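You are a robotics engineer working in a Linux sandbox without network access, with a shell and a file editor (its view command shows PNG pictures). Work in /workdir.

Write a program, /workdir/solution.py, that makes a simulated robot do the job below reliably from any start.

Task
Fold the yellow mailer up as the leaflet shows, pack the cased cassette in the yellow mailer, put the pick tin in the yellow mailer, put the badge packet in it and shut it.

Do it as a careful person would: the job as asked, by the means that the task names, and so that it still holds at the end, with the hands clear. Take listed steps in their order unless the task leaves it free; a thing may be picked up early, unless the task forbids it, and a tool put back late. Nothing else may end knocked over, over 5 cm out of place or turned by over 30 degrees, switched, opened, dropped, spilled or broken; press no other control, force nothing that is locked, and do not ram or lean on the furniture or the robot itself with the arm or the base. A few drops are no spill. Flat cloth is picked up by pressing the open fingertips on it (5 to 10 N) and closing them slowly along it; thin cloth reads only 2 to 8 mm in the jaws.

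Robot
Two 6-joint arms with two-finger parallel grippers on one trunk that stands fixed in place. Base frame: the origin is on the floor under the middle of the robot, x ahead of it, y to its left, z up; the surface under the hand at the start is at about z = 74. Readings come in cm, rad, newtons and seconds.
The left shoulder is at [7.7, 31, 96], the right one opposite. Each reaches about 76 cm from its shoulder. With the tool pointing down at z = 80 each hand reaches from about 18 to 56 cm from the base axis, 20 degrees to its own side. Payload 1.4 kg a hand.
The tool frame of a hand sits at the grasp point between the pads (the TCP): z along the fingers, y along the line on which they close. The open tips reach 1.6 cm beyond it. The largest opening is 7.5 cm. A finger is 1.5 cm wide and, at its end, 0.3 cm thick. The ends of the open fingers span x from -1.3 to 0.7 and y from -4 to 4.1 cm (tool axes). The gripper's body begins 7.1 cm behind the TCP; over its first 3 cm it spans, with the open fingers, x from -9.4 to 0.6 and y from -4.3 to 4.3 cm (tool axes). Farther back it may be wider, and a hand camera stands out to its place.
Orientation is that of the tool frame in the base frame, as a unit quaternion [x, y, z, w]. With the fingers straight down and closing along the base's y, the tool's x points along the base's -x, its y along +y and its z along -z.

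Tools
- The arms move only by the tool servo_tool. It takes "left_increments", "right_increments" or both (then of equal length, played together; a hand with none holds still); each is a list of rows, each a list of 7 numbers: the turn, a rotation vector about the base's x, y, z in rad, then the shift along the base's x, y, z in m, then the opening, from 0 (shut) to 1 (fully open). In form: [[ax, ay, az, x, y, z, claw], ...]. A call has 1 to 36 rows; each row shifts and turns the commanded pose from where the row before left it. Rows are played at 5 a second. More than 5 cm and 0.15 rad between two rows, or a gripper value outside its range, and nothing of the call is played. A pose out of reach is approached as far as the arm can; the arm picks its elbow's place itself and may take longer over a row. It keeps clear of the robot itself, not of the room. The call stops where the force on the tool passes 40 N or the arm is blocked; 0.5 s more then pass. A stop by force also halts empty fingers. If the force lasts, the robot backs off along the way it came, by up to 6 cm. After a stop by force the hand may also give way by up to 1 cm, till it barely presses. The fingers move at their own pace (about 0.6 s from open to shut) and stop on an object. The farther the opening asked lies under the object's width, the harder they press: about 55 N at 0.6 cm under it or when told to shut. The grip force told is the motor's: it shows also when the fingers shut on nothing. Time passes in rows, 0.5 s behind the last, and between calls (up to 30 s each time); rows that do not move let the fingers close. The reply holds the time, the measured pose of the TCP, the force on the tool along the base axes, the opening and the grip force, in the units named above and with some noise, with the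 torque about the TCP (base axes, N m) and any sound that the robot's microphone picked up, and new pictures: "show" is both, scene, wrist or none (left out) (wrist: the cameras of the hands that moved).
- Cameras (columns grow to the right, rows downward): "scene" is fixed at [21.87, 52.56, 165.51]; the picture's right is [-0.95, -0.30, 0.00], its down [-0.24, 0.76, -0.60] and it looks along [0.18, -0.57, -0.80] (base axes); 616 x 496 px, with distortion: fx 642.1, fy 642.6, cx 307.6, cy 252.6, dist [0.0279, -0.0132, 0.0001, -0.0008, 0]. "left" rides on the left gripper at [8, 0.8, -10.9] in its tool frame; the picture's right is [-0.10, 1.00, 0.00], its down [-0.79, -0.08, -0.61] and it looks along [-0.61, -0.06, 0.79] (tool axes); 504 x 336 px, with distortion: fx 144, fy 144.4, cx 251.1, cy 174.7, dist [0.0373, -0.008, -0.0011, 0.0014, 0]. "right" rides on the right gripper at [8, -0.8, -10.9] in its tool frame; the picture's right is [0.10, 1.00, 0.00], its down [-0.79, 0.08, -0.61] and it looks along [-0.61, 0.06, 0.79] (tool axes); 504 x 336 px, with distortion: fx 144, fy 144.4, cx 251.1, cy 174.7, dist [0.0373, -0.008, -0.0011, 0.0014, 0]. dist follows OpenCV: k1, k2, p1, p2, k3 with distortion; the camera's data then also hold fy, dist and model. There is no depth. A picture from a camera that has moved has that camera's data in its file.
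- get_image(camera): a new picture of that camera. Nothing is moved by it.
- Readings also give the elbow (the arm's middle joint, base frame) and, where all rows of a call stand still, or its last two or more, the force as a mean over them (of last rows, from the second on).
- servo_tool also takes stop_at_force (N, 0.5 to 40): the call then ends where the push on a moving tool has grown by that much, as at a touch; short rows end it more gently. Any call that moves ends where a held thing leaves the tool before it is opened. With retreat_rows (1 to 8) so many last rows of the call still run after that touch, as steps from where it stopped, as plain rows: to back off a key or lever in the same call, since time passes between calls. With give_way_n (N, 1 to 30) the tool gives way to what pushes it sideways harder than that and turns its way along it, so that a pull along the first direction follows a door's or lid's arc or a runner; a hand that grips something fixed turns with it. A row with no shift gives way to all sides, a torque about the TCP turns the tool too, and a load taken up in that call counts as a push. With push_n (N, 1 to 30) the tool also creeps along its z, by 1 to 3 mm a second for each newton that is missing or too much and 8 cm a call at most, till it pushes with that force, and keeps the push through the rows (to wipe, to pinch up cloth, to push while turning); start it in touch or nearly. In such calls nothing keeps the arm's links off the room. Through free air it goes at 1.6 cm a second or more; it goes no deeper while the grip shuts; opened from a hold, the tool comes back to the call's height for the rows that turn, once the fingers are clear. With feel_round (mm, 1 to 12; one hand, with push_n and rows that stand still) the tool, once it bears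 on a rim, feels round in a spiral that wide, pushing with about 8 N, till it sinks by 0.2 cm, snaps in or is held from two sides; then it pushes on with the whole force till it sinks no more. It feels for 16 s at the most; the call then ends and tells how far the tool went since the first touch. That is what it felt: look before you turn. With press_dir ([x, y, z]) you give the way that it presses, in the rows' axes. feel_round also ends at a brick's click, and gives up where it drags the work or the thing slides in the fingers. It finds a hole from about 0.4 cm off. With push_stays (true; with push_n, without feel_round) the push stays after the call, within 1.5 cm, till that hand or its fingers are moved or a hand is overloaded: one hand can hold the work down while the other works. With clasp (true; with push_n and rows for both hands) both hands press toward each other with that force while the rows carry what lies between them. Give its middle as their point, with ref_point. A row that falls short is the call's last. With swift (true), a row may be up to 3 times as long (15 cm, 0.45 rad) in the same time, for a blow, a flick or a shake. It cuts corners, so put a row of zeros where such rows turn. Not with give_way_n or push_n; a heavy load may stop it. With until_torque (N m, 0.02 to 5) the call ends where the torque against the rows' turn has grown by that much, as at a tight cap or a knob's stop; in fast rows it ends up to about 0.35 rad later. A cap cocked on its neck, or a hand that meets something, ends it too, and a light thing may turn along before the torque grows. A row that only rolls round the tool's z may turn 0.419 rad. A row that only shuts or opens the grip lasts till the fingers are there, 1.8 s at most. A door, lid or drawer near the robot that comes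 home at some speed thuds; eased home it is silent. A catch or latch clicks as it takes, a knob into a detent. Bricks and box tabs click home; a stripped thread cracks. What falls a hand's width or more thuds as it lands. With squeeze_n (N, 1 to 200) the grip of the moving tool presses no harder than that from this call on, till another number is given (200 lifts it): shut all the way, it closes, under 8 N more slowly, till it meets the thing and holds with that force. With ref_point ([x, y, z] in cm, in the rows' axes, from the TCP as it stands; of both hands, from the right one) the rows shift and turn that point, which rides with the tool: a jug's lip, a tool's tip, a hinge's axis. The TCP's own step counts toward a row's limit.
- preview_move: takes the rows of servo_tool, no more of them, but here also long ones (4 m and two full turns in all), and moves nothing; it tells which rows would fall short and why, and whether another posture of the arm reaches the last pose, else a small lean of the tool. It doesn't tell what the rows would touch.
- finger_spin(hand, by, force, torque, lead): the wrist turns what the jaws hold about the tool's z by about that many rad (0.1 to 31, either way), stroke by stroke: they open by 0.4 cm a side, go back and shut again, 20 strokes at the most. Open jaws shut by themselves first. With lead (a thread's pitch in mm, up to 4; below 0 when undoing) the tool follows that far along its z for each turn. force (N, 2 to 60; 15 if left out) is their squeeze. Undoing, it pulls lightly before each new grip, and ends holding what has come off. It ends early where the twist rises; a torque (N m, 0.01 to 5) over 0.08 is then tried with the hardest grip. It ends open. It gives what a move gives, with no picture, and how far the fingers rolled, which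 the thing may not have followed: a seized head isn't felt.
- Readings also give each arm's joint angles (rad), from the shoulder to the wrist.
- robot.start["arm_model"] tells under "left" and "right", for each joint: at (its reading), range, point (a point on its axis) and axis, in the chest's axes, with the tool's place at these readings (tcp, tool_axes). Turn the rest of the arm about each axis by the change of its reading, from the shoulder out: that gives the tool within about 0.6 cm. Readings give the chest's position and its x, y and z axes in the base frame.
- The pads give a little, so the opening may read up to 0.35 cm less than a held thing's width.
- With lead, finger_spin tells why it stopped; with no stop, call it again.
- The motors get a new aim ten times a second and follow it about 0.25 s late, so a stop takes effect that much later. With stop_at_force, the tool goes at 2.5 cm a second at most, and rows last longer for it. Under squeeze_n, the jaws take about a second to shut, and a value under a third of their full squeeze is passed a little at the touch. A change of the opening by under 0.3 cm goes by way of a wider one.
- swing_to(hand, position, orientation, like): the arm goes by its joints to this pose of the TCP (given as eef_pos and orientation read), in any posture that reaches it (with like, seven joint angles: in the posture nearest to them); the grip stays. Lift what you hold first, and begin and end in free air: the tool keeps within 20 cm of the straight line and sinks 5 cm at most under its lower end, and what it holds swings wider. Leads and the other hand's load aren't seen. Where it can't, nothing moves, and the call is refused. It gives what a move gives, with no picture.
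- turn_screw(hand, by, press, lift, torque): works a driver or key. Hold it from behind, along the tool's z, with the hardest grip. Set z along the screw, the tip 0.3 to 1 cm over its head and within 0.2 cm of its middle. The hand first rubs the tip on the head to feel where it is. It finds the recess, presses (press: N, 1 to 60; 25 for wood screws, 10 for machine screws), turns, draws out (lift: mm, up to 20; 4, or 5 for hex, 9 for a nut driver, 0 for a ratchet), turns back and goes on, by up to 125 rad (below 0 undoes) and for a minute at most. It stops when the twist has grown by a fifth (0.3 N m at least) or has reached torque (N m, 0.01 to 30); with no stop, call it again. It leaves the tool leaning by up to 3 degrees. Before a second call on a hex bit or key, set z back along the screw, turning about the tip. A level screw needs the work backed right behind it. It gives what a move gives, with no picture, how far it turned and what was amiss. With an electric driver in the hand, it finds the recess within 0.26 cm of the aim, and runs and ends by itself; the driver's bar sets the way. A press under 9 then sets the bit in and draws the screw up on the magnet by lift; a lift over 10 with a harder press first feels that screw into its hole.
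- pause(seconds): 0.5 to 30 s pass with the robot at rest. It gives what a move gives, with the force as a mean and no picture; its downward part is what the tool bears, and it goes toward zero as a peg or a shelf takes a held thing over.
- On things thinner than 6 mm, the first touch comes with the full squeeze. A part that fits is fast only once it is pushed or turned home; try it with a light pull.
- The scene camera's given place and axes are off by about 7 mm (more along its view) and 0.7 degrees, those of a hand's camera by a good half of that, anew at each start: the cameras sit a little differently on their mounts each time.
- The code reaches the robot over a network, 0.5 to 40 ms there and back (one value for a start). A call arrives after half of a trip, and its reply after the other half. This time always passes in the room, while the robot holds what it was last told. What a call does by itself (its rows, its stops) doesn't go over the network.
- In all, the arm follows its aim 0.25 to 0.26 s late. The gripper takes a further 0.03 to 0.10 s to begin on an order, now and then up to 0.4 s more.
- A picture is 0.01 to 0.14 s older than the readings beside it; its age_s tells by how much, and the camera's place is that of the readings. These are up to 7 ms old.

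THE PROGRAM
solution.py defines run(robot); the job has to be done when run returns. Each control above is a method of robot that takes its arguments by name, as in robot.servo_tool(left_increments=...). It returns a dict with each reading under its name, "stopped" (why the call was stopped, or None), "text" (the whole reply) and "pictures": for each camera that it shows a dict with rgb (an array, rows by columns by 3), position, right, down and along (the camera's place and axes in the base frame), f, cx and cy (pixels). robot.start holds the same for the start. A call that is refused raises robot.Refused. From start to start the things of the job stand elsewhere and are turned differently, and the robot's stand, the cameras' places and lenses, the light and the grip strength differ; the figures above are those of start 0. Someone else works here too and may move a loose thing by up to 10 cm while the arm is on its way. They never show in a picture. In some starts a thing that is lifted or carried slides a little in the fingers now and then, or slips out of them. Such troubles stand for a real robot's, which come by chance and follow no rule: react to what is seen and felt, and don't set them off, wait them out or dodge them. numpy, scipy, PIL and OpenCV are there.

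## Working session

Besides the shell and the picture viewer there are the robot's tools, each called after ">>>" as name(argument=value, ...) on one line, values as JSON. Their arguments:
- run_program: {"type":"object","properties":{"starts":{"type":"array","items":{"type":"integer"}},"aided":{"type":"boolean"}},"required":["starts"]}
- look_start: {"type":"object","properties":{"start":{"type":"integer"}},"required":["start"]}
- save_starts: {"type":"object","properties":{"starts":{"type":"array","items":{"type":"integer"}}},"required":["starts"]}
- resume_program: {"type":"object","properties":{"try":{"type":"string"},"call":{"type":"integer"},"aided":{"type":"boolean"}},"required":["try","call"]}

Start 0 reads:
time_s: 0.0
left_eef_pos: [26.8, 45.64, 102.01]
left_orientation: [-0.002, 1.0, 0.012, 0.0]
left_force: [0.3, -1.1, 0.8]
left_moment: [0.01, -0.01, 0.02]
left_gripper_width: 7.48
left_grasp_force: 0.0
left_joint angles: [-0.545, 0.091, 0.0, 1.571, 1.466, 1.592, -0.541]
left_elbow: [9.74, 32.56, 122.4]
right_eef_pos: [29.92, -14.9, 99.36]
right_orientation: [0.002, 1.0, 0.004, 0.001]
right_force: [0.5, 0.1, 0.2]
right_moment: [0.03, -0.02, 0.03]
right_gripper_width: 7.49
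right_grasp_force: 0.0
right_joint angles: [0.487, 0.183, 0.0, 1.569, 1.384, 1.566, 0.489]
right_elbow: [11.87, -26.8, 122.15]
chest position: [0.0, -0.01, 95.99]
chest axes: [[1.0, -0.0004, 0.0], [0.0004, 1.0, 0.0], [0.0, 0.0, 1.0]]
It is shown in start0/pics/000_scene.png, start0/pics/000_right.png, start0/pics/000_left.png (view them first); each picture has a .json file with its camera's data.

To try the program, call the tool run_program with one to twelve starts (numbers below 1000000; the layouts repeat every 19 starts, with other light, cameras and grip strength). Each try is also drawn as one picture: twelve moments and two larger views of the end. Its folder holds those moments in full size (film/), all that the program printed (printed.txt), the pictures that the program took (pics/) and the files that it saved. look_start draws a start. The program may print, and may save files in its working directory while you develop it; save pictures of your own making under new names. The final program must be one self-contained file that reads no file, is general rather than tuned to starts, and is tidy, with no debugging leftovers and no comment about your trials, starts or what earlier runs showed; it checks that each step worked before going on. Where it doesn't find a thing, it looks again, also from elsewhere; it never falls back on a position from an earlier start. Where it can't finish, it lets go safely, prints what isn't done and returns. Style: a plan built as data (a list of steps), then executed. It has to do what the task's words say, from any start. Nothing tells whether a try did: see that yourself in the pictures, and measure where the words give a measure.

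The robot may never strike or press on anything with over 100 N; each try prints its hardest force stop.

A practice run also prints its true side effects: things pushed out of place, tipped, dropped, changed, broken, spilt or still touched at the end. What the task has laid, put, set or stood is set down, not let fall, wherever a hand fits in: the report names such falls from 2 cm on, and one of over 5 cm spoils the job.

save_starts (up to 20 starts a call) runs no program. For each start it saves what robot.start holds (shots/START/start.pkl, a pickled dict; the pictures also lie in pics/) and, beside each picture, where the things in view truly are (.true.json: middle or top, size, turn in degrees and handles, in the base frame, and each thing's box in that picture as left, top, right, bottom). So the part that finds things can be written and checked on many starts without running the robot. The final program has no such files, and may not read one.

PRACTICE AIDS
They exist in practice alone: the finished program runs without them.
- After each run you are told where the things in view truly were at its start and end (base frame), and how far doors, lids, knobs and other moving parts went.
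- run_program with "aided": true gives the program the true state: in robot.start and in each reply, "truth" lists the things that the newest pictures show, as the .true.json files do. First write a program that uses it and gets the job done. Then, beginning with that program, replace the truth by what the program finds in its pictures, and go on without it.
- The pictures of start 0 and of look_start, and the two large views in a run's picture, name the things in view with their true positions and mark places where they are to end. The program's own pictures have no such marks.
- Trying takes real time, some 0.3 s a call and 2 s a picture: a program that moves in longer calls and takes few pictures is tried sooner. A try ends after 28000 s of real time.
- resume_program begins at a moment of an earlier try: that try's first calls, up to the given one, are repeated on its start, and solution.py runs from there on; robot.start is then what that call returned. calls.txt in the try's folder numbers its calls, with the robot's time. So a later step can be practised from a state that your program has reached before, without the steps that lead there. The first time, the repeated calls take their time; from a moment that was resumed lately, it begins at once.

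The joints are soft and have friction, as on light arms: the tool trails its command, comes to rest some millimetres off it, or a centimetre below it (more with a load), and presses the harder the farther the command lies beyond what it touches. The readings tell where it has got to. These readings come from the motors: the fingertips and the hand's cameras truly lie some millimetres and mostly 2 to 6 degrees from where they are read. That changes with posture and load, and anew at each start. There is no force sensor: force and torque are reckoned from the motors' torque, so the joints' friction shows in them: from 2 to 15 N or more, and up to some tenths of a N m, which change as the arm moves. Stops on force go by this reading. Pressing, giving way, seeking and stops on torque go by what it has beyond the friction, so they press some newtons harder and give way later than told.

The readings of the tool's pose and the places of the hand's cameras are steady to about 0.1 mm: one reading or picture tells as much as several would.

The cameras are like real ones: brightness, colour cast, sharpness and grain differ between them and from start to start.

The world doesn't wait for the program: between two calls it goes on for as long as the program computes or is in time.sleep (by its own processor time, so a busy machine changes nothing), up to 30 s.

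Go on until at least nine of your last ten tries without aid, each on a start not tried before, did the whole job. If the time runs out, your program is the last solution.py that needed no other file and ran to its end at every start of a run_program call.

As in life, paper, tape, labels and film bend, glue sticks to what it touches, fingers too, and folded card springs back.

```bash
cd /workdir; ls -laR . | head -60; nproc; free -g; python3 -c "import cv2, scipy, numpy; print(cv2.__version__, scipy.__version__, numpy.__version__)"
```

```text
.:
total 16
drwxr-xr-x  4 agent agent 4096 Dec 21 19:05 .
drwxr-xr-x 22 root  root  4096 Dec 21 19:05 ..
drwxr-xr-x  2 agent agent 4096 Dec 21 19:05 pics
drwxr-xr-x  3 agent agent 4096 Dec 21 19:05 start0

./pics:
total 8
drwxr-xr-x 2 agent agent 4096 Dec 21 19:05 .
drwxr-xr-x 4 agent agent 4096 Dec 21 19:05 ..

./start0:
total 12
drwxr-xr-x 3 agent agent 4096 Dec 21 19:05 .
drwxr-xr-x 4 agent agent 4096 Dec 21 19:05 ..
drwxr-xr-x 2 agent agent 4096 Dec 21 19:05 pics

./start0/pics:
total 872
drwxr-xr-x 2 agent agent   4096 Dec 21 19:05 .
drwxr-xr-x 3 agent agent   4096 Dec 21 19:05 ..
-rw-r--r-- 1 agent agent    274 Jan  1  1970 000_left.json
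-rw-r--r-- 1 agent agent 234740 Jan  1  1970 000_left.png
-rw-r--r-- 1 agent agent    272 Jan  1  1970 000_right.json
-rw-r--r-- 1 agent agent 234021 Jan  1  1970 000_right.png
-rw-r--r-- 1 agent agent    276 Jan  1  1970 000_scene.json
-rw-r--r-- 1 agent agent 395736 Jan  1  1970 000_scene.png
2
               total        used        free      shared  buff/cache   available
Mem:               3           0           3           0           0           3
Swap:              0           0           0
4.12.0 1.16.1 2.3.5
```

View /workdir/start0/pics/000_scene.png

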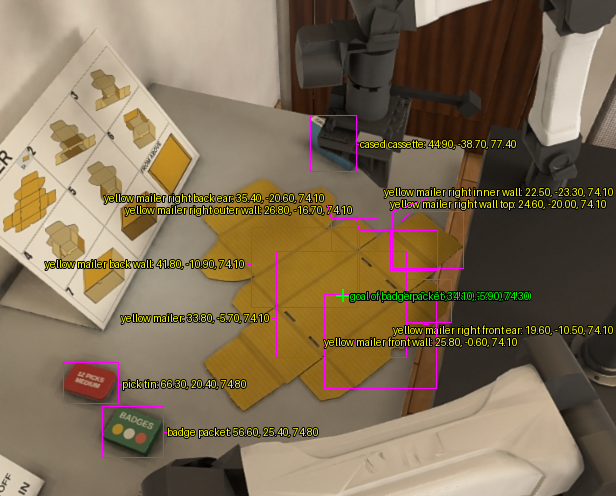

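View /workdir/start0/pics/000_right.png

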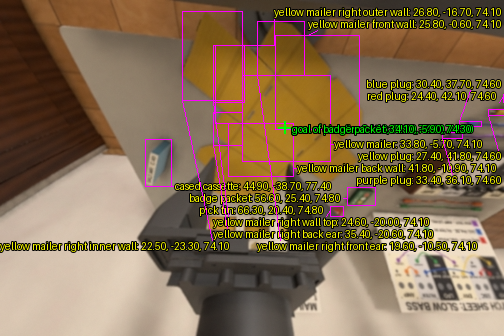

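View /workdir/start0/pics/000_left.png

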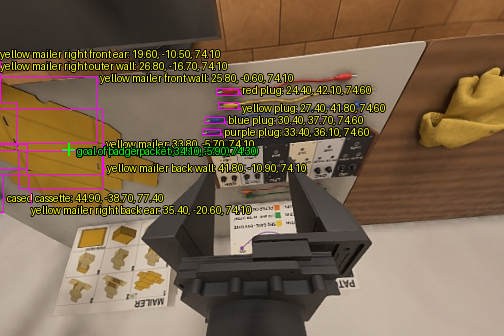

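>>> save_starts(starts=[0,1,2,3,4,5,6,7,8,9,10,11,12,13,14,15,16,17,18])

```text
shots/0: start.pkl, pics/000_scene.true.json, pics/000_right.true.json, pics/000_left.true.json
shots/1: start.pkl, pics/000_scene.true.json, pics/000_right.true.json, pics/000_left.true.json
shots/2: start.pkl, pics/000_scene.true.json, pics/000_right.true.json, pics/000_left.true.json
shots/3: start.pkl, pics/000_scene.true.json, pics/000_right.true.json, pics/000_left.true.json
shots/4: start.pkl, pics/000_scene.true.json, pics/000_right.true.json, pics/000_left.true.json
shots/5: start.pkl, pics/000_scene.true.json, pics/000_right.true.json, pics/000_left.true.json
shots/6: start.pkl, pics/000_scene.true.json, pics/000_right.true.json, pics/000_left.true.json
shots/7: start.pkl, pics/000_scene.true.json, pics/000_right.true.json, pics/000_left.true.json
shots/8: start.pkl, pics/000_scene.true.json, pics/000_right.true.json, pics/000_left.true.json
shots/9: start.pkl, pics/000_scene.true.json, pics/000_right.true.json, pics/000_left.true.json
shots/10: start.pkl, pics/000_scene.true.json, pics/000_right.true.json, pics/000_left.true.json
shots/11: start.pkl, pics/000_scene.true.json, pics/000_right.true.json, pics/000_left.true.json
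shots/12: start.pkl, pics/000_scene.true.json, pics/000_right.true.json, pics/000_left.true.json
shots/13: start.pkl, pics/000_scene.true.json, pics/000_right.true.json, pics/000_left.true.json
shots/14: start.pkl, pics/000_scene.true.json, pics/000_right.true.json, pics/000_left.true.json
shots/15: start.pkl, pics/000_scene.true.json, pics/000_right.true.json, pics/000_left.true.json
shots/16: start.pkl, pics/000_scene.true.json, pics/000_right.true.json, pics/000_left.true.json
shots/17: start.pkl, pics/000_scene.true.json, pics/000_right.true.json, pics/000_left.true.json
shots/18: start.pkl, pics/000_scene.true.json, pics/000_right.true.json, pics/000_left.true.json
```

```bash
cd /workdir; cat start0/pics/*.json; ls -R shots | head -30; ls pics | head
```

```text
{"position": [18.83, 46.15, 112.94], "right": [0.0927, 0.9954, 0.0239], "down": [0.7879, -0.088, 0.6095], "along": [0.6088, -0.0376, -0.7925], "f": 144.0, "cx": 251.1, "cy": 174.7, "fy": 144.4, "dist": [0.0373, -0.008, -0.0011, 0.0014, 0], "model": "radial", "age_s": 0.032}{"position": [21.89, -15.7, 110.17], "right": [-0.0959, 0.9954, 0.0063], "down": [0.7877, 0.072, 0.612], "along": [0.6087, 0.0637, -0.7909], "f": 144.0, "cx": 251.1, "cy": 174.7, "fy": 144.4, "dist": [0.0373, -0.008, -0.0011, 0.0014, 0], "model": "radial", "age_s": 0.036}{"position": [21.87, 52.56, 165.51], "right": [-0.9531, -0.3026, 0.0], "down": [-0.2419, 0.7619, -0.6008], "along": [0.1818, -0.5726, -0.7994], "f": 642.1, "cx": 307.6, "cy": 252.6, "fy": 642.6, "dist": [0.0279, -0.0132, 0.0001, -0.0008, 0], "model": "radial", "age_s": 0.046}shots:
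0
1
10
11
12
13
14
15
16
17
18
2
3
4
5
6
7
8
9

shots/0:
pics
start.pkl

shots/0/pics:
000_left.json
000_left.png
000_left.true.json
000_right.json
```

```bash
cd /workdir; cat shots/0/pics/000_scene.true.json; echo; python3 -c "
import pickle
d=pickle.load(open('shots/0/start.pkl','rb'))
for k,v in d.items():
    if k=='pictures':
        for c,p in v.items(): print(c,{a:(b if a!='rgb' else b.shape) for a,b in p.items()})
    else: print(k,repr(v))
"
```

```text
{"time_s": 0.0, "things": [{"name": "yellow mailer", "centre": [33.8, -5.7, 74.1], "size": [18.6, 11.8, 0.3], "yaw": -123.0, "tilt": 0, "foot_top_z": [74.0, 74.3], "box": [276, 251, 406, 357]}, {"name": "cased cassette", "centre": [44.9, -38.7, 77.4], "size": [10.9, 6.9, 1.7], "yaw": -26.0, "tilt": 90, "foot_top_z": [74.0, 80.9], "box": [310, 115, 356, 171]}, {"name": "yellow mailer inside", "top": [34.1, -5.9, 74.3], "size": [14.2, 9.1], "yaw": -123.0}, {"name": "pick tin", "centre": [66.3, 20.4, 74.8], "size": [7.1, 4.7, 1.6], "yaw": -179.0, "tilt": 0, "foot_top_z": [74.0, 75.6], "box": [63, 362, 118, 403]}, {"name": "badge packet", "centre": [56.6, 25.4, 74.8], "size": [7.0, 5.0, 1.6], "yaw": 176.0, "tilt": 0, "foot_top_z": [74.0, 75.6], "box": [102, 406, 163, 457]}, {"name": "yellow mailer right outer wall", "centre": [26.8, -16.7, 74.1], "moves": "turns", "axis": [-0.84, 0.54, 0.0], "pivot": [28.7, -13.6, 74.1], "now": -0.0, "shut_open": [90.0, 0.0], "box": [359, 230, 437, 293]}, {"name": "yellow mailer right wall top", "centre": [24.6, -20.0, 74.1], "moves": "turns", "axis": [-0.84, 0.54, 0.0], "pivot": [24.8, -19.7, 74.1], "now": 0.0, "shut_open": [90.0, 0.0], "box": [390, 230, 437, 270]}, {"name": "yellow mailer right back ear", "centre": [35.4, -20.6, 74.1], "handles": [[34.0, -22.1, 74.1]], "moves":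 "turns", "axis": [-0.84, 0.54, 0.0], "pivot": [37.0, -18.5, 74.1], "now": 0.0, "shut_open": [90.0, 0.0], "box": [331, 218, 377, 251]}, {"name": "yellow mailer right front ear", "centre": [19.6, -10.5, 74.1], "handles": [[18.8, -12.4, 74.1]], "moves": "turns", "axis": [-0.84, 0.54, 0.0], "pivot": [20.8, -8.1, 74.1], "now": -0.0, "shut_open": [90.0, 0.0], "box": [406, 279, 451, 322]}, {"name": "yellow mailer right inner wall", "centre": [22.5, -23.3, 74.1], "handles": [[21.0, -25.7, 74.1]], "moves": "turns", "axis": [-0.84, 0.54, 0.0], "pivot": [24.4, -20.3, 74.1], "now": 0.0, "shut_open": [90.0, 0.0], "box": [392, 211, 463, 268]}, {"name": "yellow plug", "centre": [27.4, 41.8, 74.6], "size": [1.2, 1.2, 4.8], "yaw": 0.0, "tilt": 90, "foot_top_z": [73.9, 75.3]}, {"name": "red plug", "centre": [24.4, 42.1, 74.6], "size": [1.2, 1.2, 4.8], "yaw": 0.0, "tilt": 90, "foot_top_z": [73.9, 75.3]}, {"name": "yellow mailer back wall", "centre": [41.8, -10.9, 74.1], "moves": "turns", "axis": [-0.54, -0.84, 0.0], "pivot": [38.7, -8.9, 74.1], "now": -0.0, "shut_open": [90.0, 0.0], "box": [251, 227, 357, 307]}, {"name": "blue plug", "centre": [30.4, 37.7, 74.6], "size": [1.2, 1.2, 4.8], "yaw": 0.0, "tilt": 90, "foot_top_z": [73.9, 75.3]}, {"name": "yellow mailer front wall", "centre": [25.8, -0.6, 74.1], "moves": "turns", "axis": [0.54, 0.84, 0.0], "pivot": [28.8, -2.5, 74.1], "now": -0.0, "shut_open": [90.0, 0.0], "box": [324, 294, 436, 388]}, {"name": "purple plug", "centre": [33.4, 36.1, 74.6], "size": [1.2, 1.2, 4.8], "yaw": 0.0, "tilt": 90, "foot_top_z": [73.9, 75.3]}]}
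stopped None
text 'time_s: 0.0\nleft_eef_pos: [26.8, 45.64, 102.01]\nleft_orientation: [-0.002, 1.0, 0.012, 0.0]\nleft_force: [0.3, -1.1, 0.8]\nleft_moment: [0.01, -0.01, 0.02]\nleft_gripper_width: 7.48\nleft_grasp_force: 0.0\nleft_joint angles: [-0.545, 0.091, 0.0, 1.571, 1.466, 1.592, -0.541]\nleft_elbow: [9.74, 32.56, 122.4]\nright_eef_pos: [29.92, -14.9, 99.36]\nright_orientation: [0.002, 1.0, 0.004, 0.001]\nright_force: [0.5, 0.1, 0.2]\nright_moment: [0.03, -0.02, 0.03]\nright_gripper_width: 7.49\nright_grasp_force: 0.0\nright_joint angles: [0.487, 0.183, 0.0, 1.569, 1.384, 1.566, 0.489]\nright_elbow: [11.87, -26.8, 122.15]\nchest position: [0.0, -0.01, 95.99]\nchest axes: [[1.0, -0.0004, 0.0], [0.0004, 1.0, 0.0], [0.0, 0.0, 1.0]]'
time_s 0.0
left_eef_pos [26.8, 45.64, 102.01]
left_orientation [-0.002, 1.0, 0.012, 0.0]
left_force [0.3, -1.1, 0.8]
left_moment [0.01, -0.01, 0.02]
left_gripper_width 7.48
left_grasp_force 0.0
left_joint angles [-0.545, 0.091, 0.0, 1.571, 1.466, 1.592, -0.541]
left_elbow [9.74, 32.56, 122.4]
right_eef_pos [29.92, -14.9, 99.36]
right_orientation [0.002, 1.0, 0.004, 0.001]
right_force [0.5, 0.1, 0.2]
right_moment [0.03, -0.02, 0.03]
right_gripper_width 7.49
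right_grasp_force 0.0
right_joint angles [0.487, 0.183, 0.0, 1.569, 1.384, 1.566, 0.489]
right_elbow [11.87, -26.8, 122.15]
chest position [0.0, -0.01, 95.99]
chest axes [[1.0, -0.0004, 0.0], [0.0004, 1.0, 0.0], [0.0, 0.0, 1.0]]
scene {'position': array([ 21.87,  52.56, 165.51]), 'right': array([-0.9531, -0.3026,  0.    ]), 'down': array([-0.2419,  0.7619, -0.6008]), 'along': array([ 0.1818, -0.5726, -0.7994]), 'f': 642.1, 'cx': 307.6, 'cy': 252.6, 'fy': 642.6, 'dist': array([ 0.0279, -0.0132,  0.0001, -0.0008,  0.    ]), 'model': 'radial', 'age_s': 0.046, 'rgb': (496, 616, 3)}
right {'position': array([ 21.89, -15.7 , 110.17]), 'right': array([-0.0959,  0.9954,  0.0063]), 'down': array([0.7877, 0.072 , 0.612 ]), 'along': array([ 0.6087,  0.0637, -0.7909]), 'f': 144.0, 'cx': 251.1, 'cy': 174.7, 'fy': 144.4, 'dist': array([ 0.0373, -0.008 , -0.0011,  0.0014,  0.    ]), 'model': 'radial', 'age_s': 0.036, 'rgb': (336, 504, 3)}
left {'position': array([ 18.83,  46.15, 112.94]), 'right': array([0.0927, 0.9954, 0.0239]), 'down': array([ 0.7879, -0.088 ,  0.6095]), 'along': array([ 0.6088, -0.0376, -0.7925]), 'f': 144.0, 'cx': 251.1, 'cy': 174.7, 'fy': 144.4, 'dist': array([ 0.0373, -0.008 , -0.0011,  0.0014,  0.    ]), 'model': 'radial', 'age_s': 0.032, 'rgb': (336, 504, 3)}
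arm_model {'left': {'at': [-0.54507, 0.09093, 0.0, 1.57045, 1.46677, 1.59174, -0.54088], 'range': [[-2.58309, 3.01942], [-1.53589, 2.05949], [0.0, 0.0], [0.03491, 3.05433], [-1.53589, 1.53589], [0.03491, 3.10669], [-2.05949, 2.05949]], 'point': [[6.0, 30.0, -4.09], [7.71, 31.03, 0.0], [7.71, 31.03, 0.0], [9.76, 32.28, 26.29], [31.09, 45.21, 30.05], [34.55, 47.31, 22.7], [31.18, 45.35, 19.12]], 'axis': [[0.0, 0.0, -1.0], [-0.5184, 0.8551, 0.0], [0.0, 0.0, 0.0], [-0.5184, 0.8551, 0.0], [-0.5184, 0.8551, 0.0], [0.8551, 0.5184, 0.0134], [-0.0006, -0.0248, 0.9997]], 'slides': [False, False, False, False, False, False, False], 'tcp': [26.79, 45.66, 6.02], 'tool_axes': [[-1.0, -0.0043, -0.0007], [-0.0043, 0.9997, 0.0248], [0.0006, 0.0248, -0.9997]]}, 'right': {'at': [0.48677, 0.18396, 0.0, 1.56975, 1.38387, 1.56486, 0.48904], 'range': [[-2.58309, 3.01942], [-1.53589, 2.05949], [0.0, 0.0], [0.03491, 3.05433], [-1.53589, 1.53589], [0.03491, 3.10669], [-2.05949, 2.05949]], 'point': [[6.0, -30.0, -4.09], [7.77, -29.06, 0.0], [7.77, -29.06, 0.0], [12.03, -26.8, 25.95], [34.29, -15.03, 27.4], [37.81, -13.17, 20.02], [34.32, -14.99, 16.47]], 'axis': [[0.0, 0.0, 1.0], [-0.4677, 0.8839, 0.0], [0.0, 0.0, 0.0], [-0.4677, 0.8839, 0.0], [-0.4677, 0.8839, 0.0], [-0.8839, -0.4677, -0.0042], [0.0009, 0.0072, -1.0]], 'slides': [False, False, False, False, False, False, False], 'tcp': [29.94, -14.88, 3.37], 'tool_axes': [[-1.0, 0.0023, -0.0009], [0.0023, 1.0, 0.0072], [0.0009, 0.0072, -1.0]]}}
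```

```bash
cd /workdir; mkdir -p v; python3 -c "
import cv2, numpy as np
ims=[cv2.imread(f'shots/{i}/pics/000_scene.png') for i in range(19)]
print([i.shape for i in ims])
for k in range(0,19,6):
    s=[cv2.resize(i,(616,496)) for i in ims[k:k+6]]
    while len(s)<6: s.append(np.zeros_like(s[0]))
    cv2.imwrite(f'v/m{k}.png',np.vstack([np.hstack(s[:3]),np.hstack(s[3:])]))
"
```

```text
[(496, 616, 3), (496, 616, 3), (496, 616, 3), (496, 616, 3), (496, 616, 3), (496, 616, 3), (496, 616, 3), (496, 616, 3), (496, 616, 3), (496, 616, 3), (496, 616, 3), (496, 616, 3), (496, 616, 3), (496, 616, 3), (496, 616, 3), (496, 616, 3), (496, 616, 3), (496, 616, 3), (496, 616, 3)]
```

View /workdir/v/m0.png

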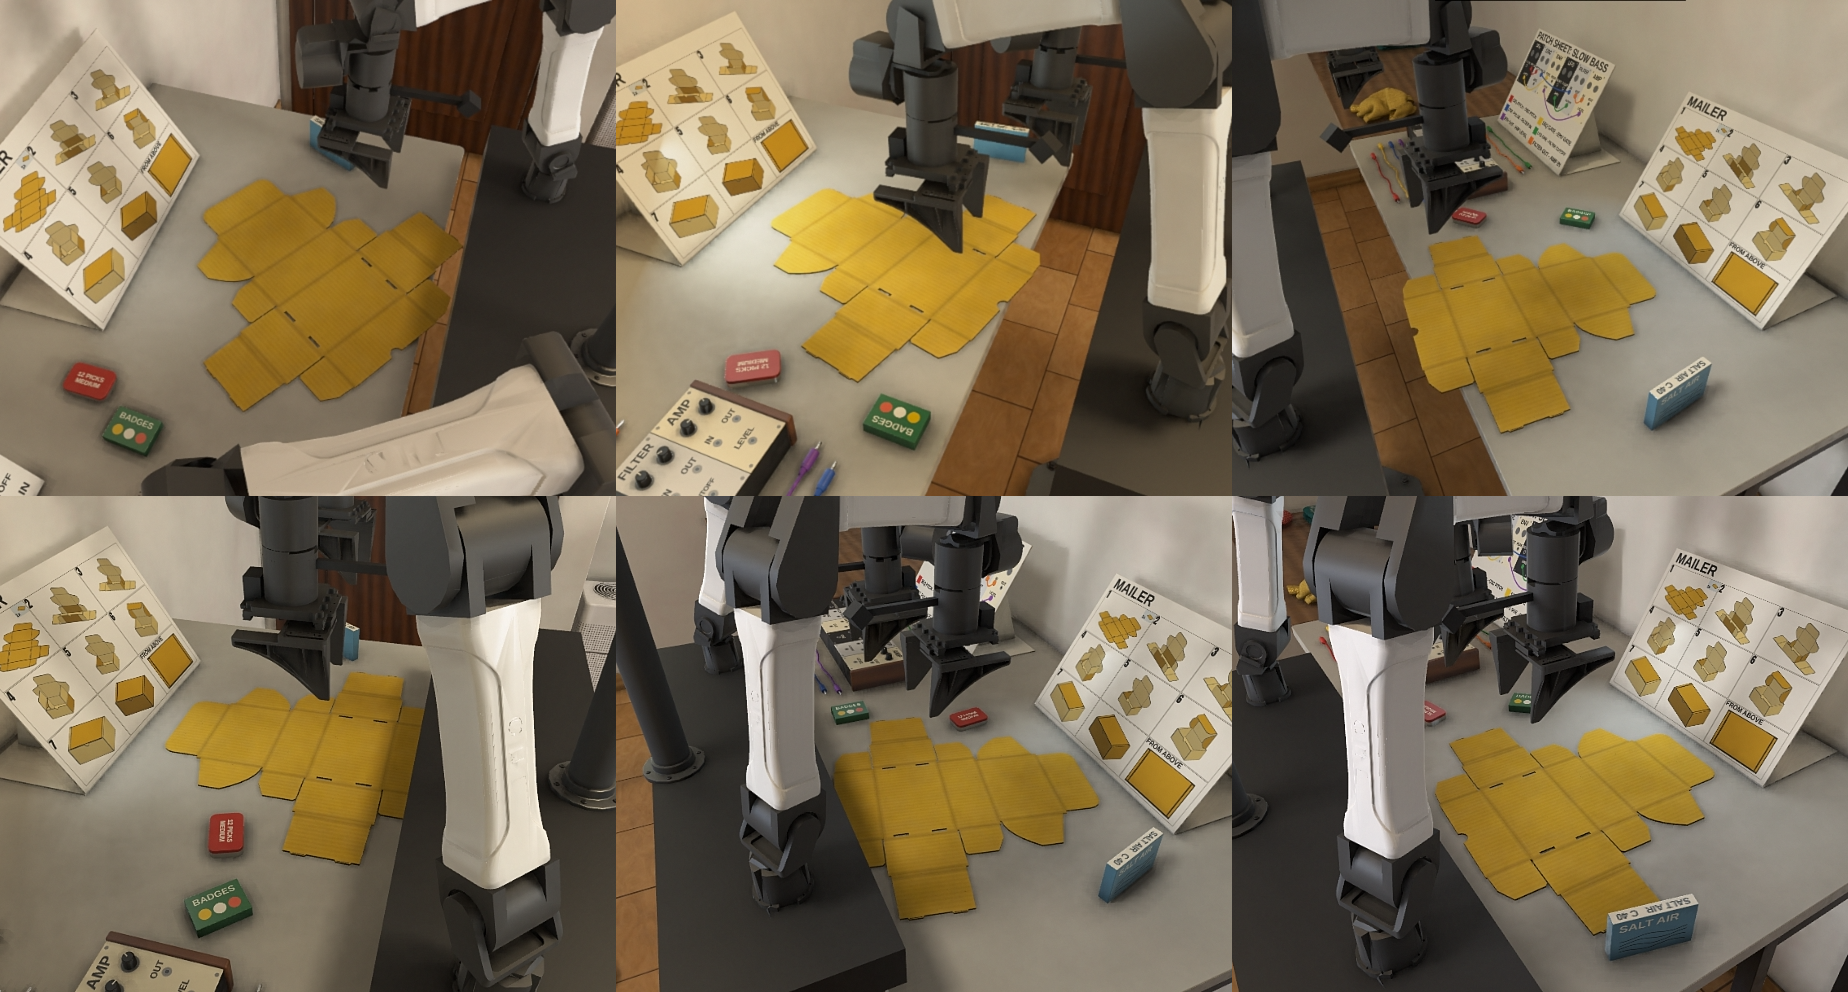

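View /workdir/v/m6.png

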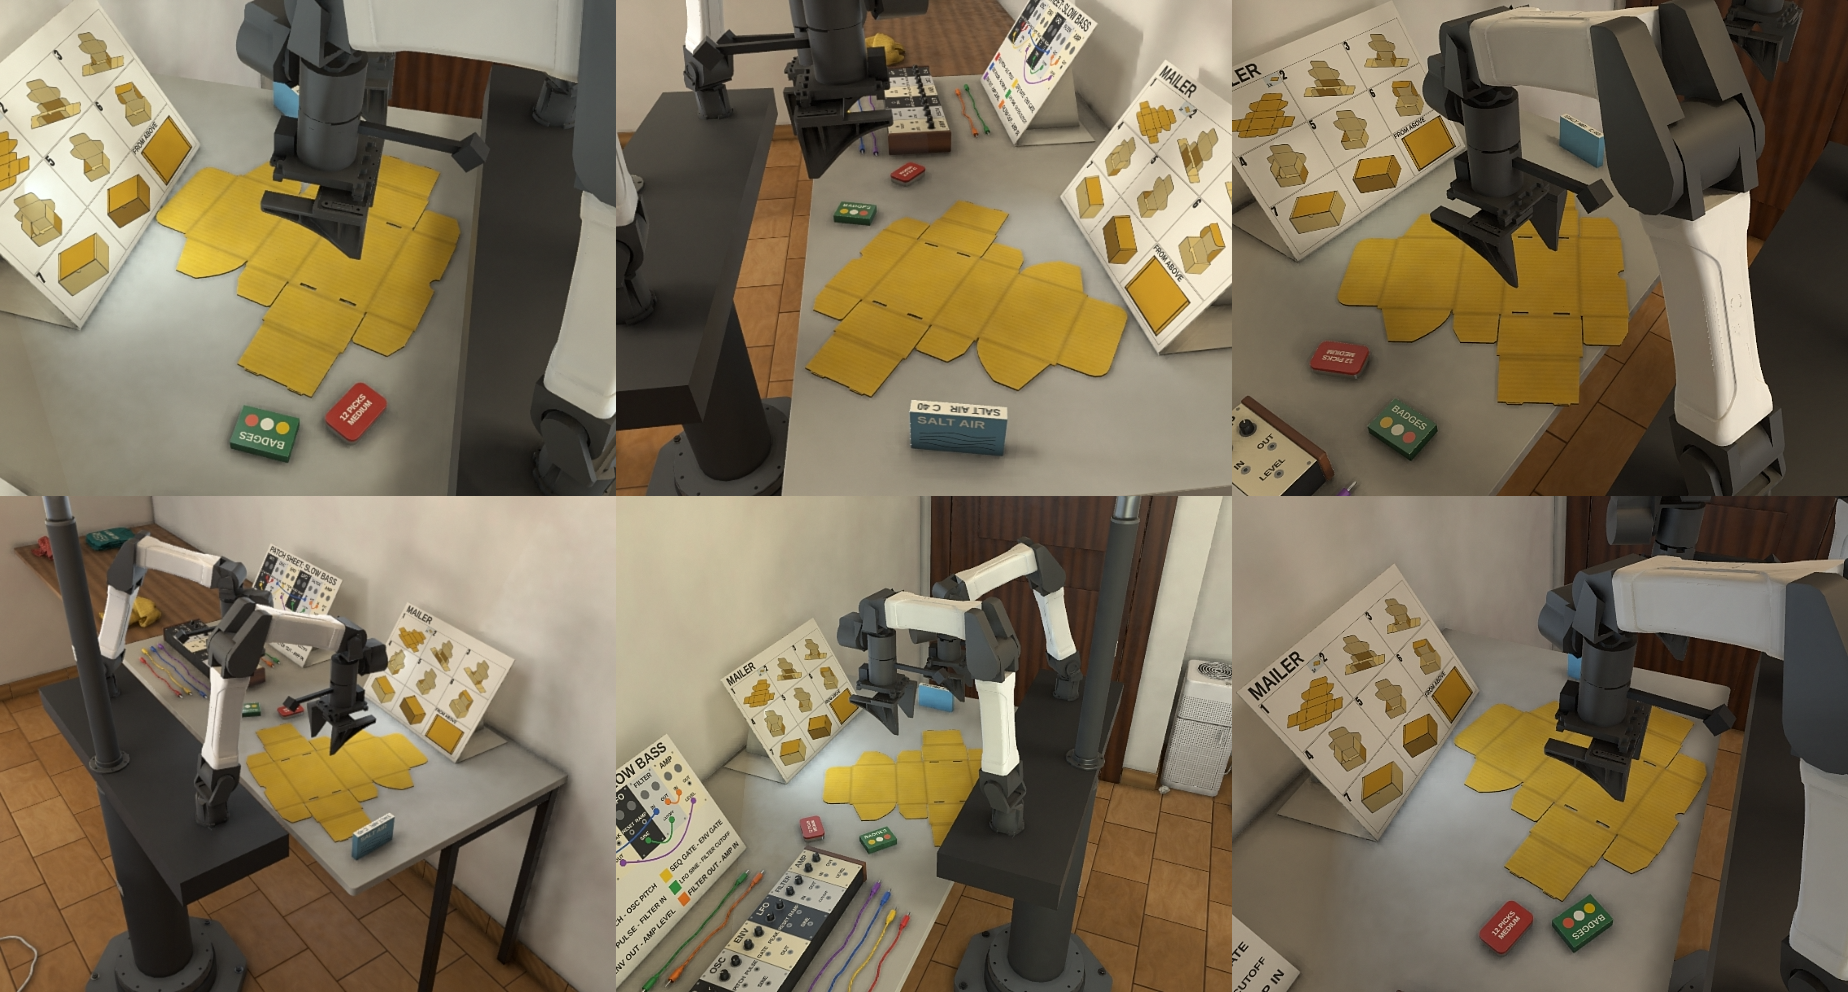

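View /workdir/v/m12.png

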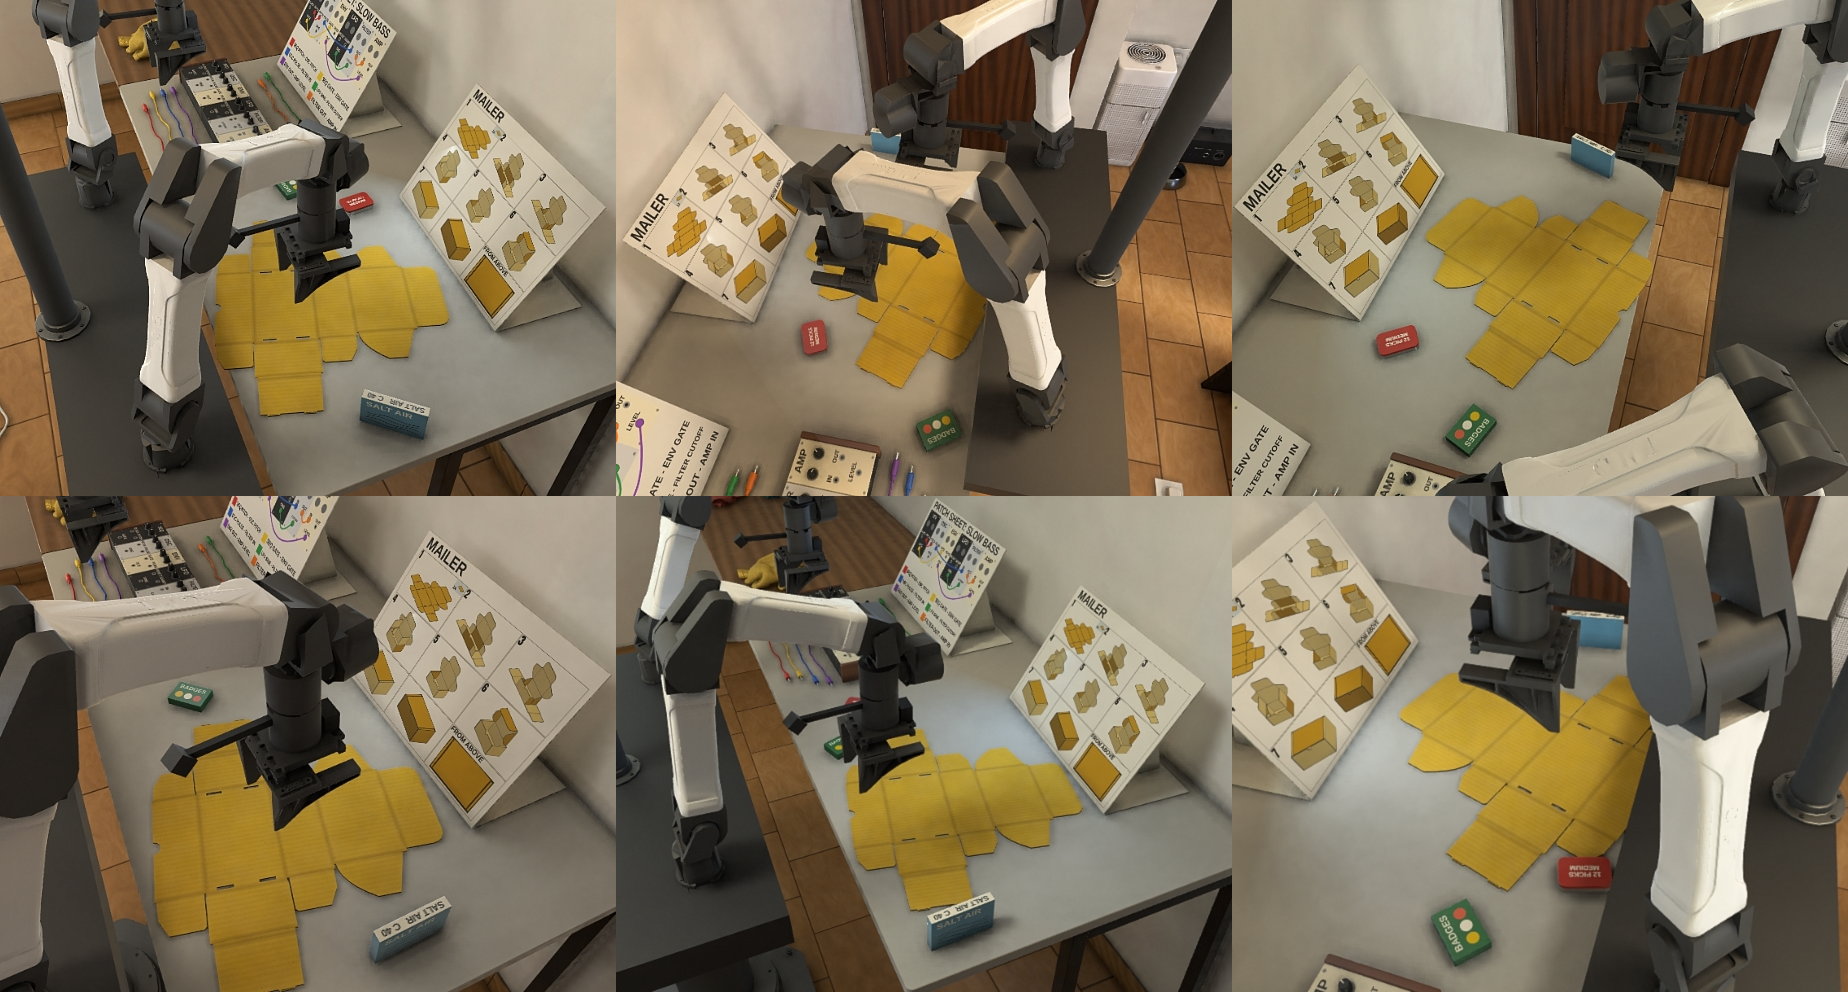

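```bash
cd /workdir; python3 -c "
import json,pickle,numpy as np
for i in range(19):
    T={}
    for c in ['scene','left','right']:
        for t in json.load(open(f'shots/{i}/pics/000_{c}.true.json'))['things']: T[t['name']]=t
    d=pickle.load(open(f'shots/{i}/start.pkl','rb'))
    print(i, *[ (n[:6],T[n]['centre'],T[n]['yaw']) if n in T else (n,None) for n in ['yellow mailer','cased cassette','pick tin','badge packet']], T['yellow mailer']['size'], d['pictures']['scene']['position'], d['chest position'])
    if i==0 or i==2: print(list(T))
"
```

```text
0 ('yellow', [33.8, -5.7, 74.1], -123.0) ('cased ', [44.9, -38.7, 77.4], -26.0) ('pick t', [66.3, 20.4, 74.8], -179.0) ('badge ', [56.6, 25.4, 74.8], 176.0) [18.6, 11.8, 0.3] [ 21.87  52.56 165.51] [0.0, -0.01, 95.99]
['yellow mailer', 'cased cassette', 'yellow mailer inside', 'pick tin', 'badge packet', 'yellow mailer right outer wall', 'yellow mailer right wall top', 'yellow mailer right back ear', 'yellow mailer right front ear', 'yellow mailer right inner wall', 'yellow plug', 'red plug', 'yellow mailer back wall', 'blue plug', 'yellow mailer front wall', 'purple plug']
1 ('yellow', [42.7, 8.6, 74.1], -105.0) ('cased ', [43.9, -31.1, 77.4], 5.0) ('pick t', [57.3, 37.4, 74.8], 33.0) ('badge ', [36.1, 37.6, 74.8], -1.0) [18.6, 11.8, 0.3] [ 16.17  78.91 139.  ] [0.01, -0.01, 95.99]
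2 ('yellow', [39.2, -10.0, 74.1], -94.0) ('cased ', [56.4, -41.2, 77.4], 9.0) ('pick t', [47.0, 20.6, 74.8], 130.0) ('badge ', [68.9, 9.6, 74.8], -46.0) [18.6, 11.8, 0.3] [ 17.62 -74.08 136.8 ] [-0.01, 0.01, 96.01]
['yellow mailer', 'cased cassette', 'yellow mailer inside', 'pick tin', 'badge packet', 'red plug', 'yellow plug', 'yellow mailer right front ear', 'yellow mailer front wall', 'blue plug', 'yellow mailer right outer wall', 'yellow mailer right wall top', 'purple plug', 'yellow mailer right inner wall', 'yellow mailer left front ear', 'yellow mailer right back ear']
3 ('yellow', [27.0, -15.1, 74.1], -89.0) ('cased ', [37.2, -47.9, 77.4], -34.0) ('pick t', [40.1, 9.1, 74.8], 110.0) ('badge ', [36.6, 20.7, 74.8], -138.0) [18.6, 11.8, 0.3] [ 13.67  59.76 133.66] [-0.02, 0.01, 96.01]
4 ('yellow', [30.5, -8.9, 74.1], -103.0) ('cased ', [52.4, -37.8, 77.4], 16.0) ('pick t', [49.7, 8.4, 74.8], 4.0) ('badge ', [28.0, 20.5, 74.8], -3.0) [18.6, 11.8, 0.3] [  5.34 -76.72 138.64] [-0.0, 0.0, 95.99]
5 ('yellow', [36.1, -8.6, 74.1], -93.0) ('cased ', [34.6, -37.5, 77.4], -16.0) ('pick t', [32.4, 27.2, 74.8], 105.0) ('badge ', [51.2, 19.6, 74.8], -42.0) [18.6, 11.8, 0.3] [ -0.84 -69.84 137.23] [0.01, 0.0, 95.99]
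6 ('yellow', [32.6, -3.9, 74.1], -103.0) ('cased ', [50.3, -36.3, 77.4], -44.0) ('pick t', [27.3, 22.3, 74.8], -118.0) ('badge ', [37.1, 27.4, 74.8], -1.0) [18.6, 11.8, 0.3] [ 24.45  61.92 144.77] [-0.01, -0.0, 96.0]
7 ('yellow', [44.4, -14.5, 74.1], -124.0) ('cased ', [45.0, -46.0, 77.4], -12.0) ('pick t', [44.7, 19.3, 74.8], -133.0) ('badge ', [33.5, 5.5, 74.8], -17.0) [18.6, 11.8, 0.3] [ 37.18 -86.72 133.39] [0.0, 0.0, 96.01]
8 ('yellow', [45.3, 2.0, 74.1], -57.0) ('cased ', [58.2, -30.9, 77.4], -14.0) ('pick t', [58.3, 32.5, 74.8], 25.0) ('badge ', [43.7, 35.6, 74.8], -179.0) [18.6, 11.8, 0.3] [  5.94  62.33 143.99] [-0.01, -0.01, 96.0]
9 ('yellow', [39.5, -17.7, 74.1], -100.0) ('cased ', [36.0, -46.9, 77.4], 4.0) ('pick t', [51.8, 9.9, 74.8], 173.0) ('badge ', [41.9, 17.4, 74.8], 154.0) [18.6, 11.8, 0.3] [ -38.61 -127.92  178.46] [-0.01, -0.01, 96.01]
10 ('yellow', [27.3, 4.9, 74.1], -65.0) ('cased ', [43.7, -29.6, 77.4], -3.0) ('pick t', [49.7, 34.9, 74.8], -50.0) ('badge ', [34.1, 32.8, 74.8], -130.0) [18.6, 11.8, 0.3] [-16.61 135.7  173.85] [0.0, -0.01, 95.99]
11 ('yellow', [36.1, -6.6, 74.1], -104.0) ('cased ', [48.9, -35.2, 77.4], -15.0) ('pick t', [42.4, 25.5, 74.8], -108.0) ('badge ', [32.8, 20.9, 74.8], 57.0) [18.6, 11.8, 0.3] [ 24.6   59.7  144.35] [0.01, 0.01, 96.01]
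12 ('yellow', [34.1, -0.6, 74.1], -107.0) ('cased ', [41.4, -32.4, 77.4], -41.0) ('pick t', [59.6, 20.8, 74.8], 5.0) ('badge ', [48.0, 32.3, 74.8], 97.0) [18.6, 11.8, 0.3] [  5.78 -83.52 172.45] [0.0, -0.01, 96.0]
13 ('yellow', [28.2, 2.4, 74.1], -107.0) ('cased ', [47.6, -38.7, 77.4], -3.0) ('pick t', [50.4, 20.3, 74.8], -64.0) ('badge ', [21.9, 33.7, 74.8], 34.0) [18.6, 11.8, 0.3] [ 19.61  56.78 163.68] [0.0, 0.0, 96.01]
14 ('yellow', [44.2, -7.7, 74.1], -109.0) ('cased ', [47.1, -42.4, 77.4], -21.0) ('pick t', [69.8, 14.3, 74.8], 36.0) ('badge ', [51.2, 26.2, 74.8], 70.0) [18.6, 11.8, 0.3] [ 29.08  61.66 166.86] [-0.0, 0.02, 96.0]
15 ('yellow', [36.4, -10.7, 74.1], -103.0) ('cased ', [51.3, -36.2, 77.4], 2.0) ('pick t', [56.3, 12.2, 74.8], -24.0) ('badge ', [38.5, 21.8, 74.8], -45.0) [18.6, 11.8, 0.3] [ 25.52 -59.57 150.61] [-0.01, -0.0, 96.02]
16 ('yellow', [46.2, -18.3, 74.1], -103.0) ('cased ', [41.1, -48.4, 77.4], 2.0) ('pick t', [46.8, 17.3, 74.8], 143.0) ('badge ', [38.8, 5.0, 74.8], 20.0) [18.6, 11.8, 0.3] [  10.52 -108.88  163.75] [0.02, 0.0, 95.99]
17 ('yellow', [27.9, -7.2, 74.1], -107.0) ('cased ', [32.8, -40.0, 77.4], 11.0) ('pick t', [20.7, 12.5, 74.8], 18.0) ('badge ', [33.2, 25.3, 74.8], -42.0) [18.6, 11.8, 0.3] [ 11.88  59.96 146.48] [-0.01, -0.02, 96.0]
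18 ('yellow', [24.7, -12.9, 74.1], -79.0) ('cased ', [50.4, -41.9, 77.4], -1.0) ('pick t', [38.3, 17.5, 74.8], 12.0) ('badge ', [51.2, 7.6, 74.8], -22.0) [18.6, 11.8, 0.3] [  11.31 -106.81  158.21] [-0.01, -0.0, 96.03]
```

```bash
cd /workdir; cat > util.py <<'E'
import cv2, numpy as np, pickle, json
def proj(cam,P):
    P=np.asarray(P,float)-cam['position']
    x=P@np.asarray(cam['right']); y=P@np.asarray(cam['down']); z=P@np.asarray(cam['along'])
    x=x/z;y=y/z
    k1,k2,p1,p2,k3=cam['dist']
    r2=x*x+y*y
    f=1+k1*r2+k2*r2**2+k3*r2**3
    xd=x*f+2*p1*x*y+p2*(r2+2*x*x); yd=y*f+p1*(r2+2*y*y)+2*p2*x*y
    return np.stack([cam['f']*xd+cam['cx'],cam['fy']*yd+cam['cy']],-1)
def truth(i):
    T={}
    for c in ['scene','left','right']:
        for t in json.load(open(f'/workdir/shots/{i}/pics/000_{c}.true.json'))['things']: T[t['name']]=t
    return T
def start(i): return pickle.load(open(f'/workdir/shots/{i}/start.pkl','rb'))
def ortho(cam,o,ex,ey,xr,yr,s):
    xs=np.arange(xr[0],xr[1],1/s); ys=np.arange(yr[1],yr[0],-1/s)
    X,Y=np.meshgrid(xs,ys)
    P=np.asarray(o)+X[...,None]*np.asarray(ex)+Y[...,None]*np.asarray(ey)
    uv=proj(cam,P).astype(np.float32)
    return cv2.remap(cam['rgb'],uv[...,0],uv[...,1],cv2.INTER_CUBIC)
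E
python3 -c "
from util import *
im=cv2.imread('shots/5/pics/000_scene.png'); 
src=np.float32([[335,52],[640,160],[525,290],[280,172]])
im=cv2.imread('shots/15/pics/000_scene.png'); 
src=np.float32([[430,40],[612,178],[474,332],[325,165]])
H=cv2.getPerspectiveTransform(src,np.float32([[50,50],[1250,50],[1250,1250],[50,1250]]))
a=cv2.warpPerspective(im,H,(1300,1300),flags=cv2.INTER_CUBIC)
cv2.imwrite('v/a.png',a)
im=cv2.imread('shots/11/pics/000_scene.png'); 
src=np.float32([[5,195],[163,68],[248,205],[140,345]])
H=cv2.getPerspectiveTransform(src,np.float32([[50,50],[1250,50],[1250,1250],[50,1250]]))
a=cv2.warpPerspective(im,H,(1300,1300),flags=cv2.INTER_CUBIC)
cv2.imwrite('v/b.png',a)
o=[]
for i in [0,7]:
    T=truth(i); d=start(i); m=T['yellow mailer inside']; y=np.radians(m['yaw'])
    ex=np.array([np.cos(y),np.sin(y),0]); ey=np.array([-np.sin(y),np.cos(y),0])
    a=ortho(d['pictures']['scene'],m['top'],ex,ey,(-25,25),(-16,34),18)[...,::-1].copy()
    for k in range(-25,26,5):
        cv2.line(a,((k+25)*18,0),((k+25)*18,10),(0,0,255)); cv2.putText(a,str(k),((k+25)*18,25),0,.5,(0,0,255))
    for k in range(-15,34,5):
        cv2.line(a,(0,(34-k)*18),(10,(34-k)*18),(0,0,255)); cv2.putText(a,str(k),(12,(34-k)*18),0,.5,(0,0,255))
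    o.append(a)
cv2.imwrite('v/c.png',np.hstack(o))
"
```

```text
(no output)
```

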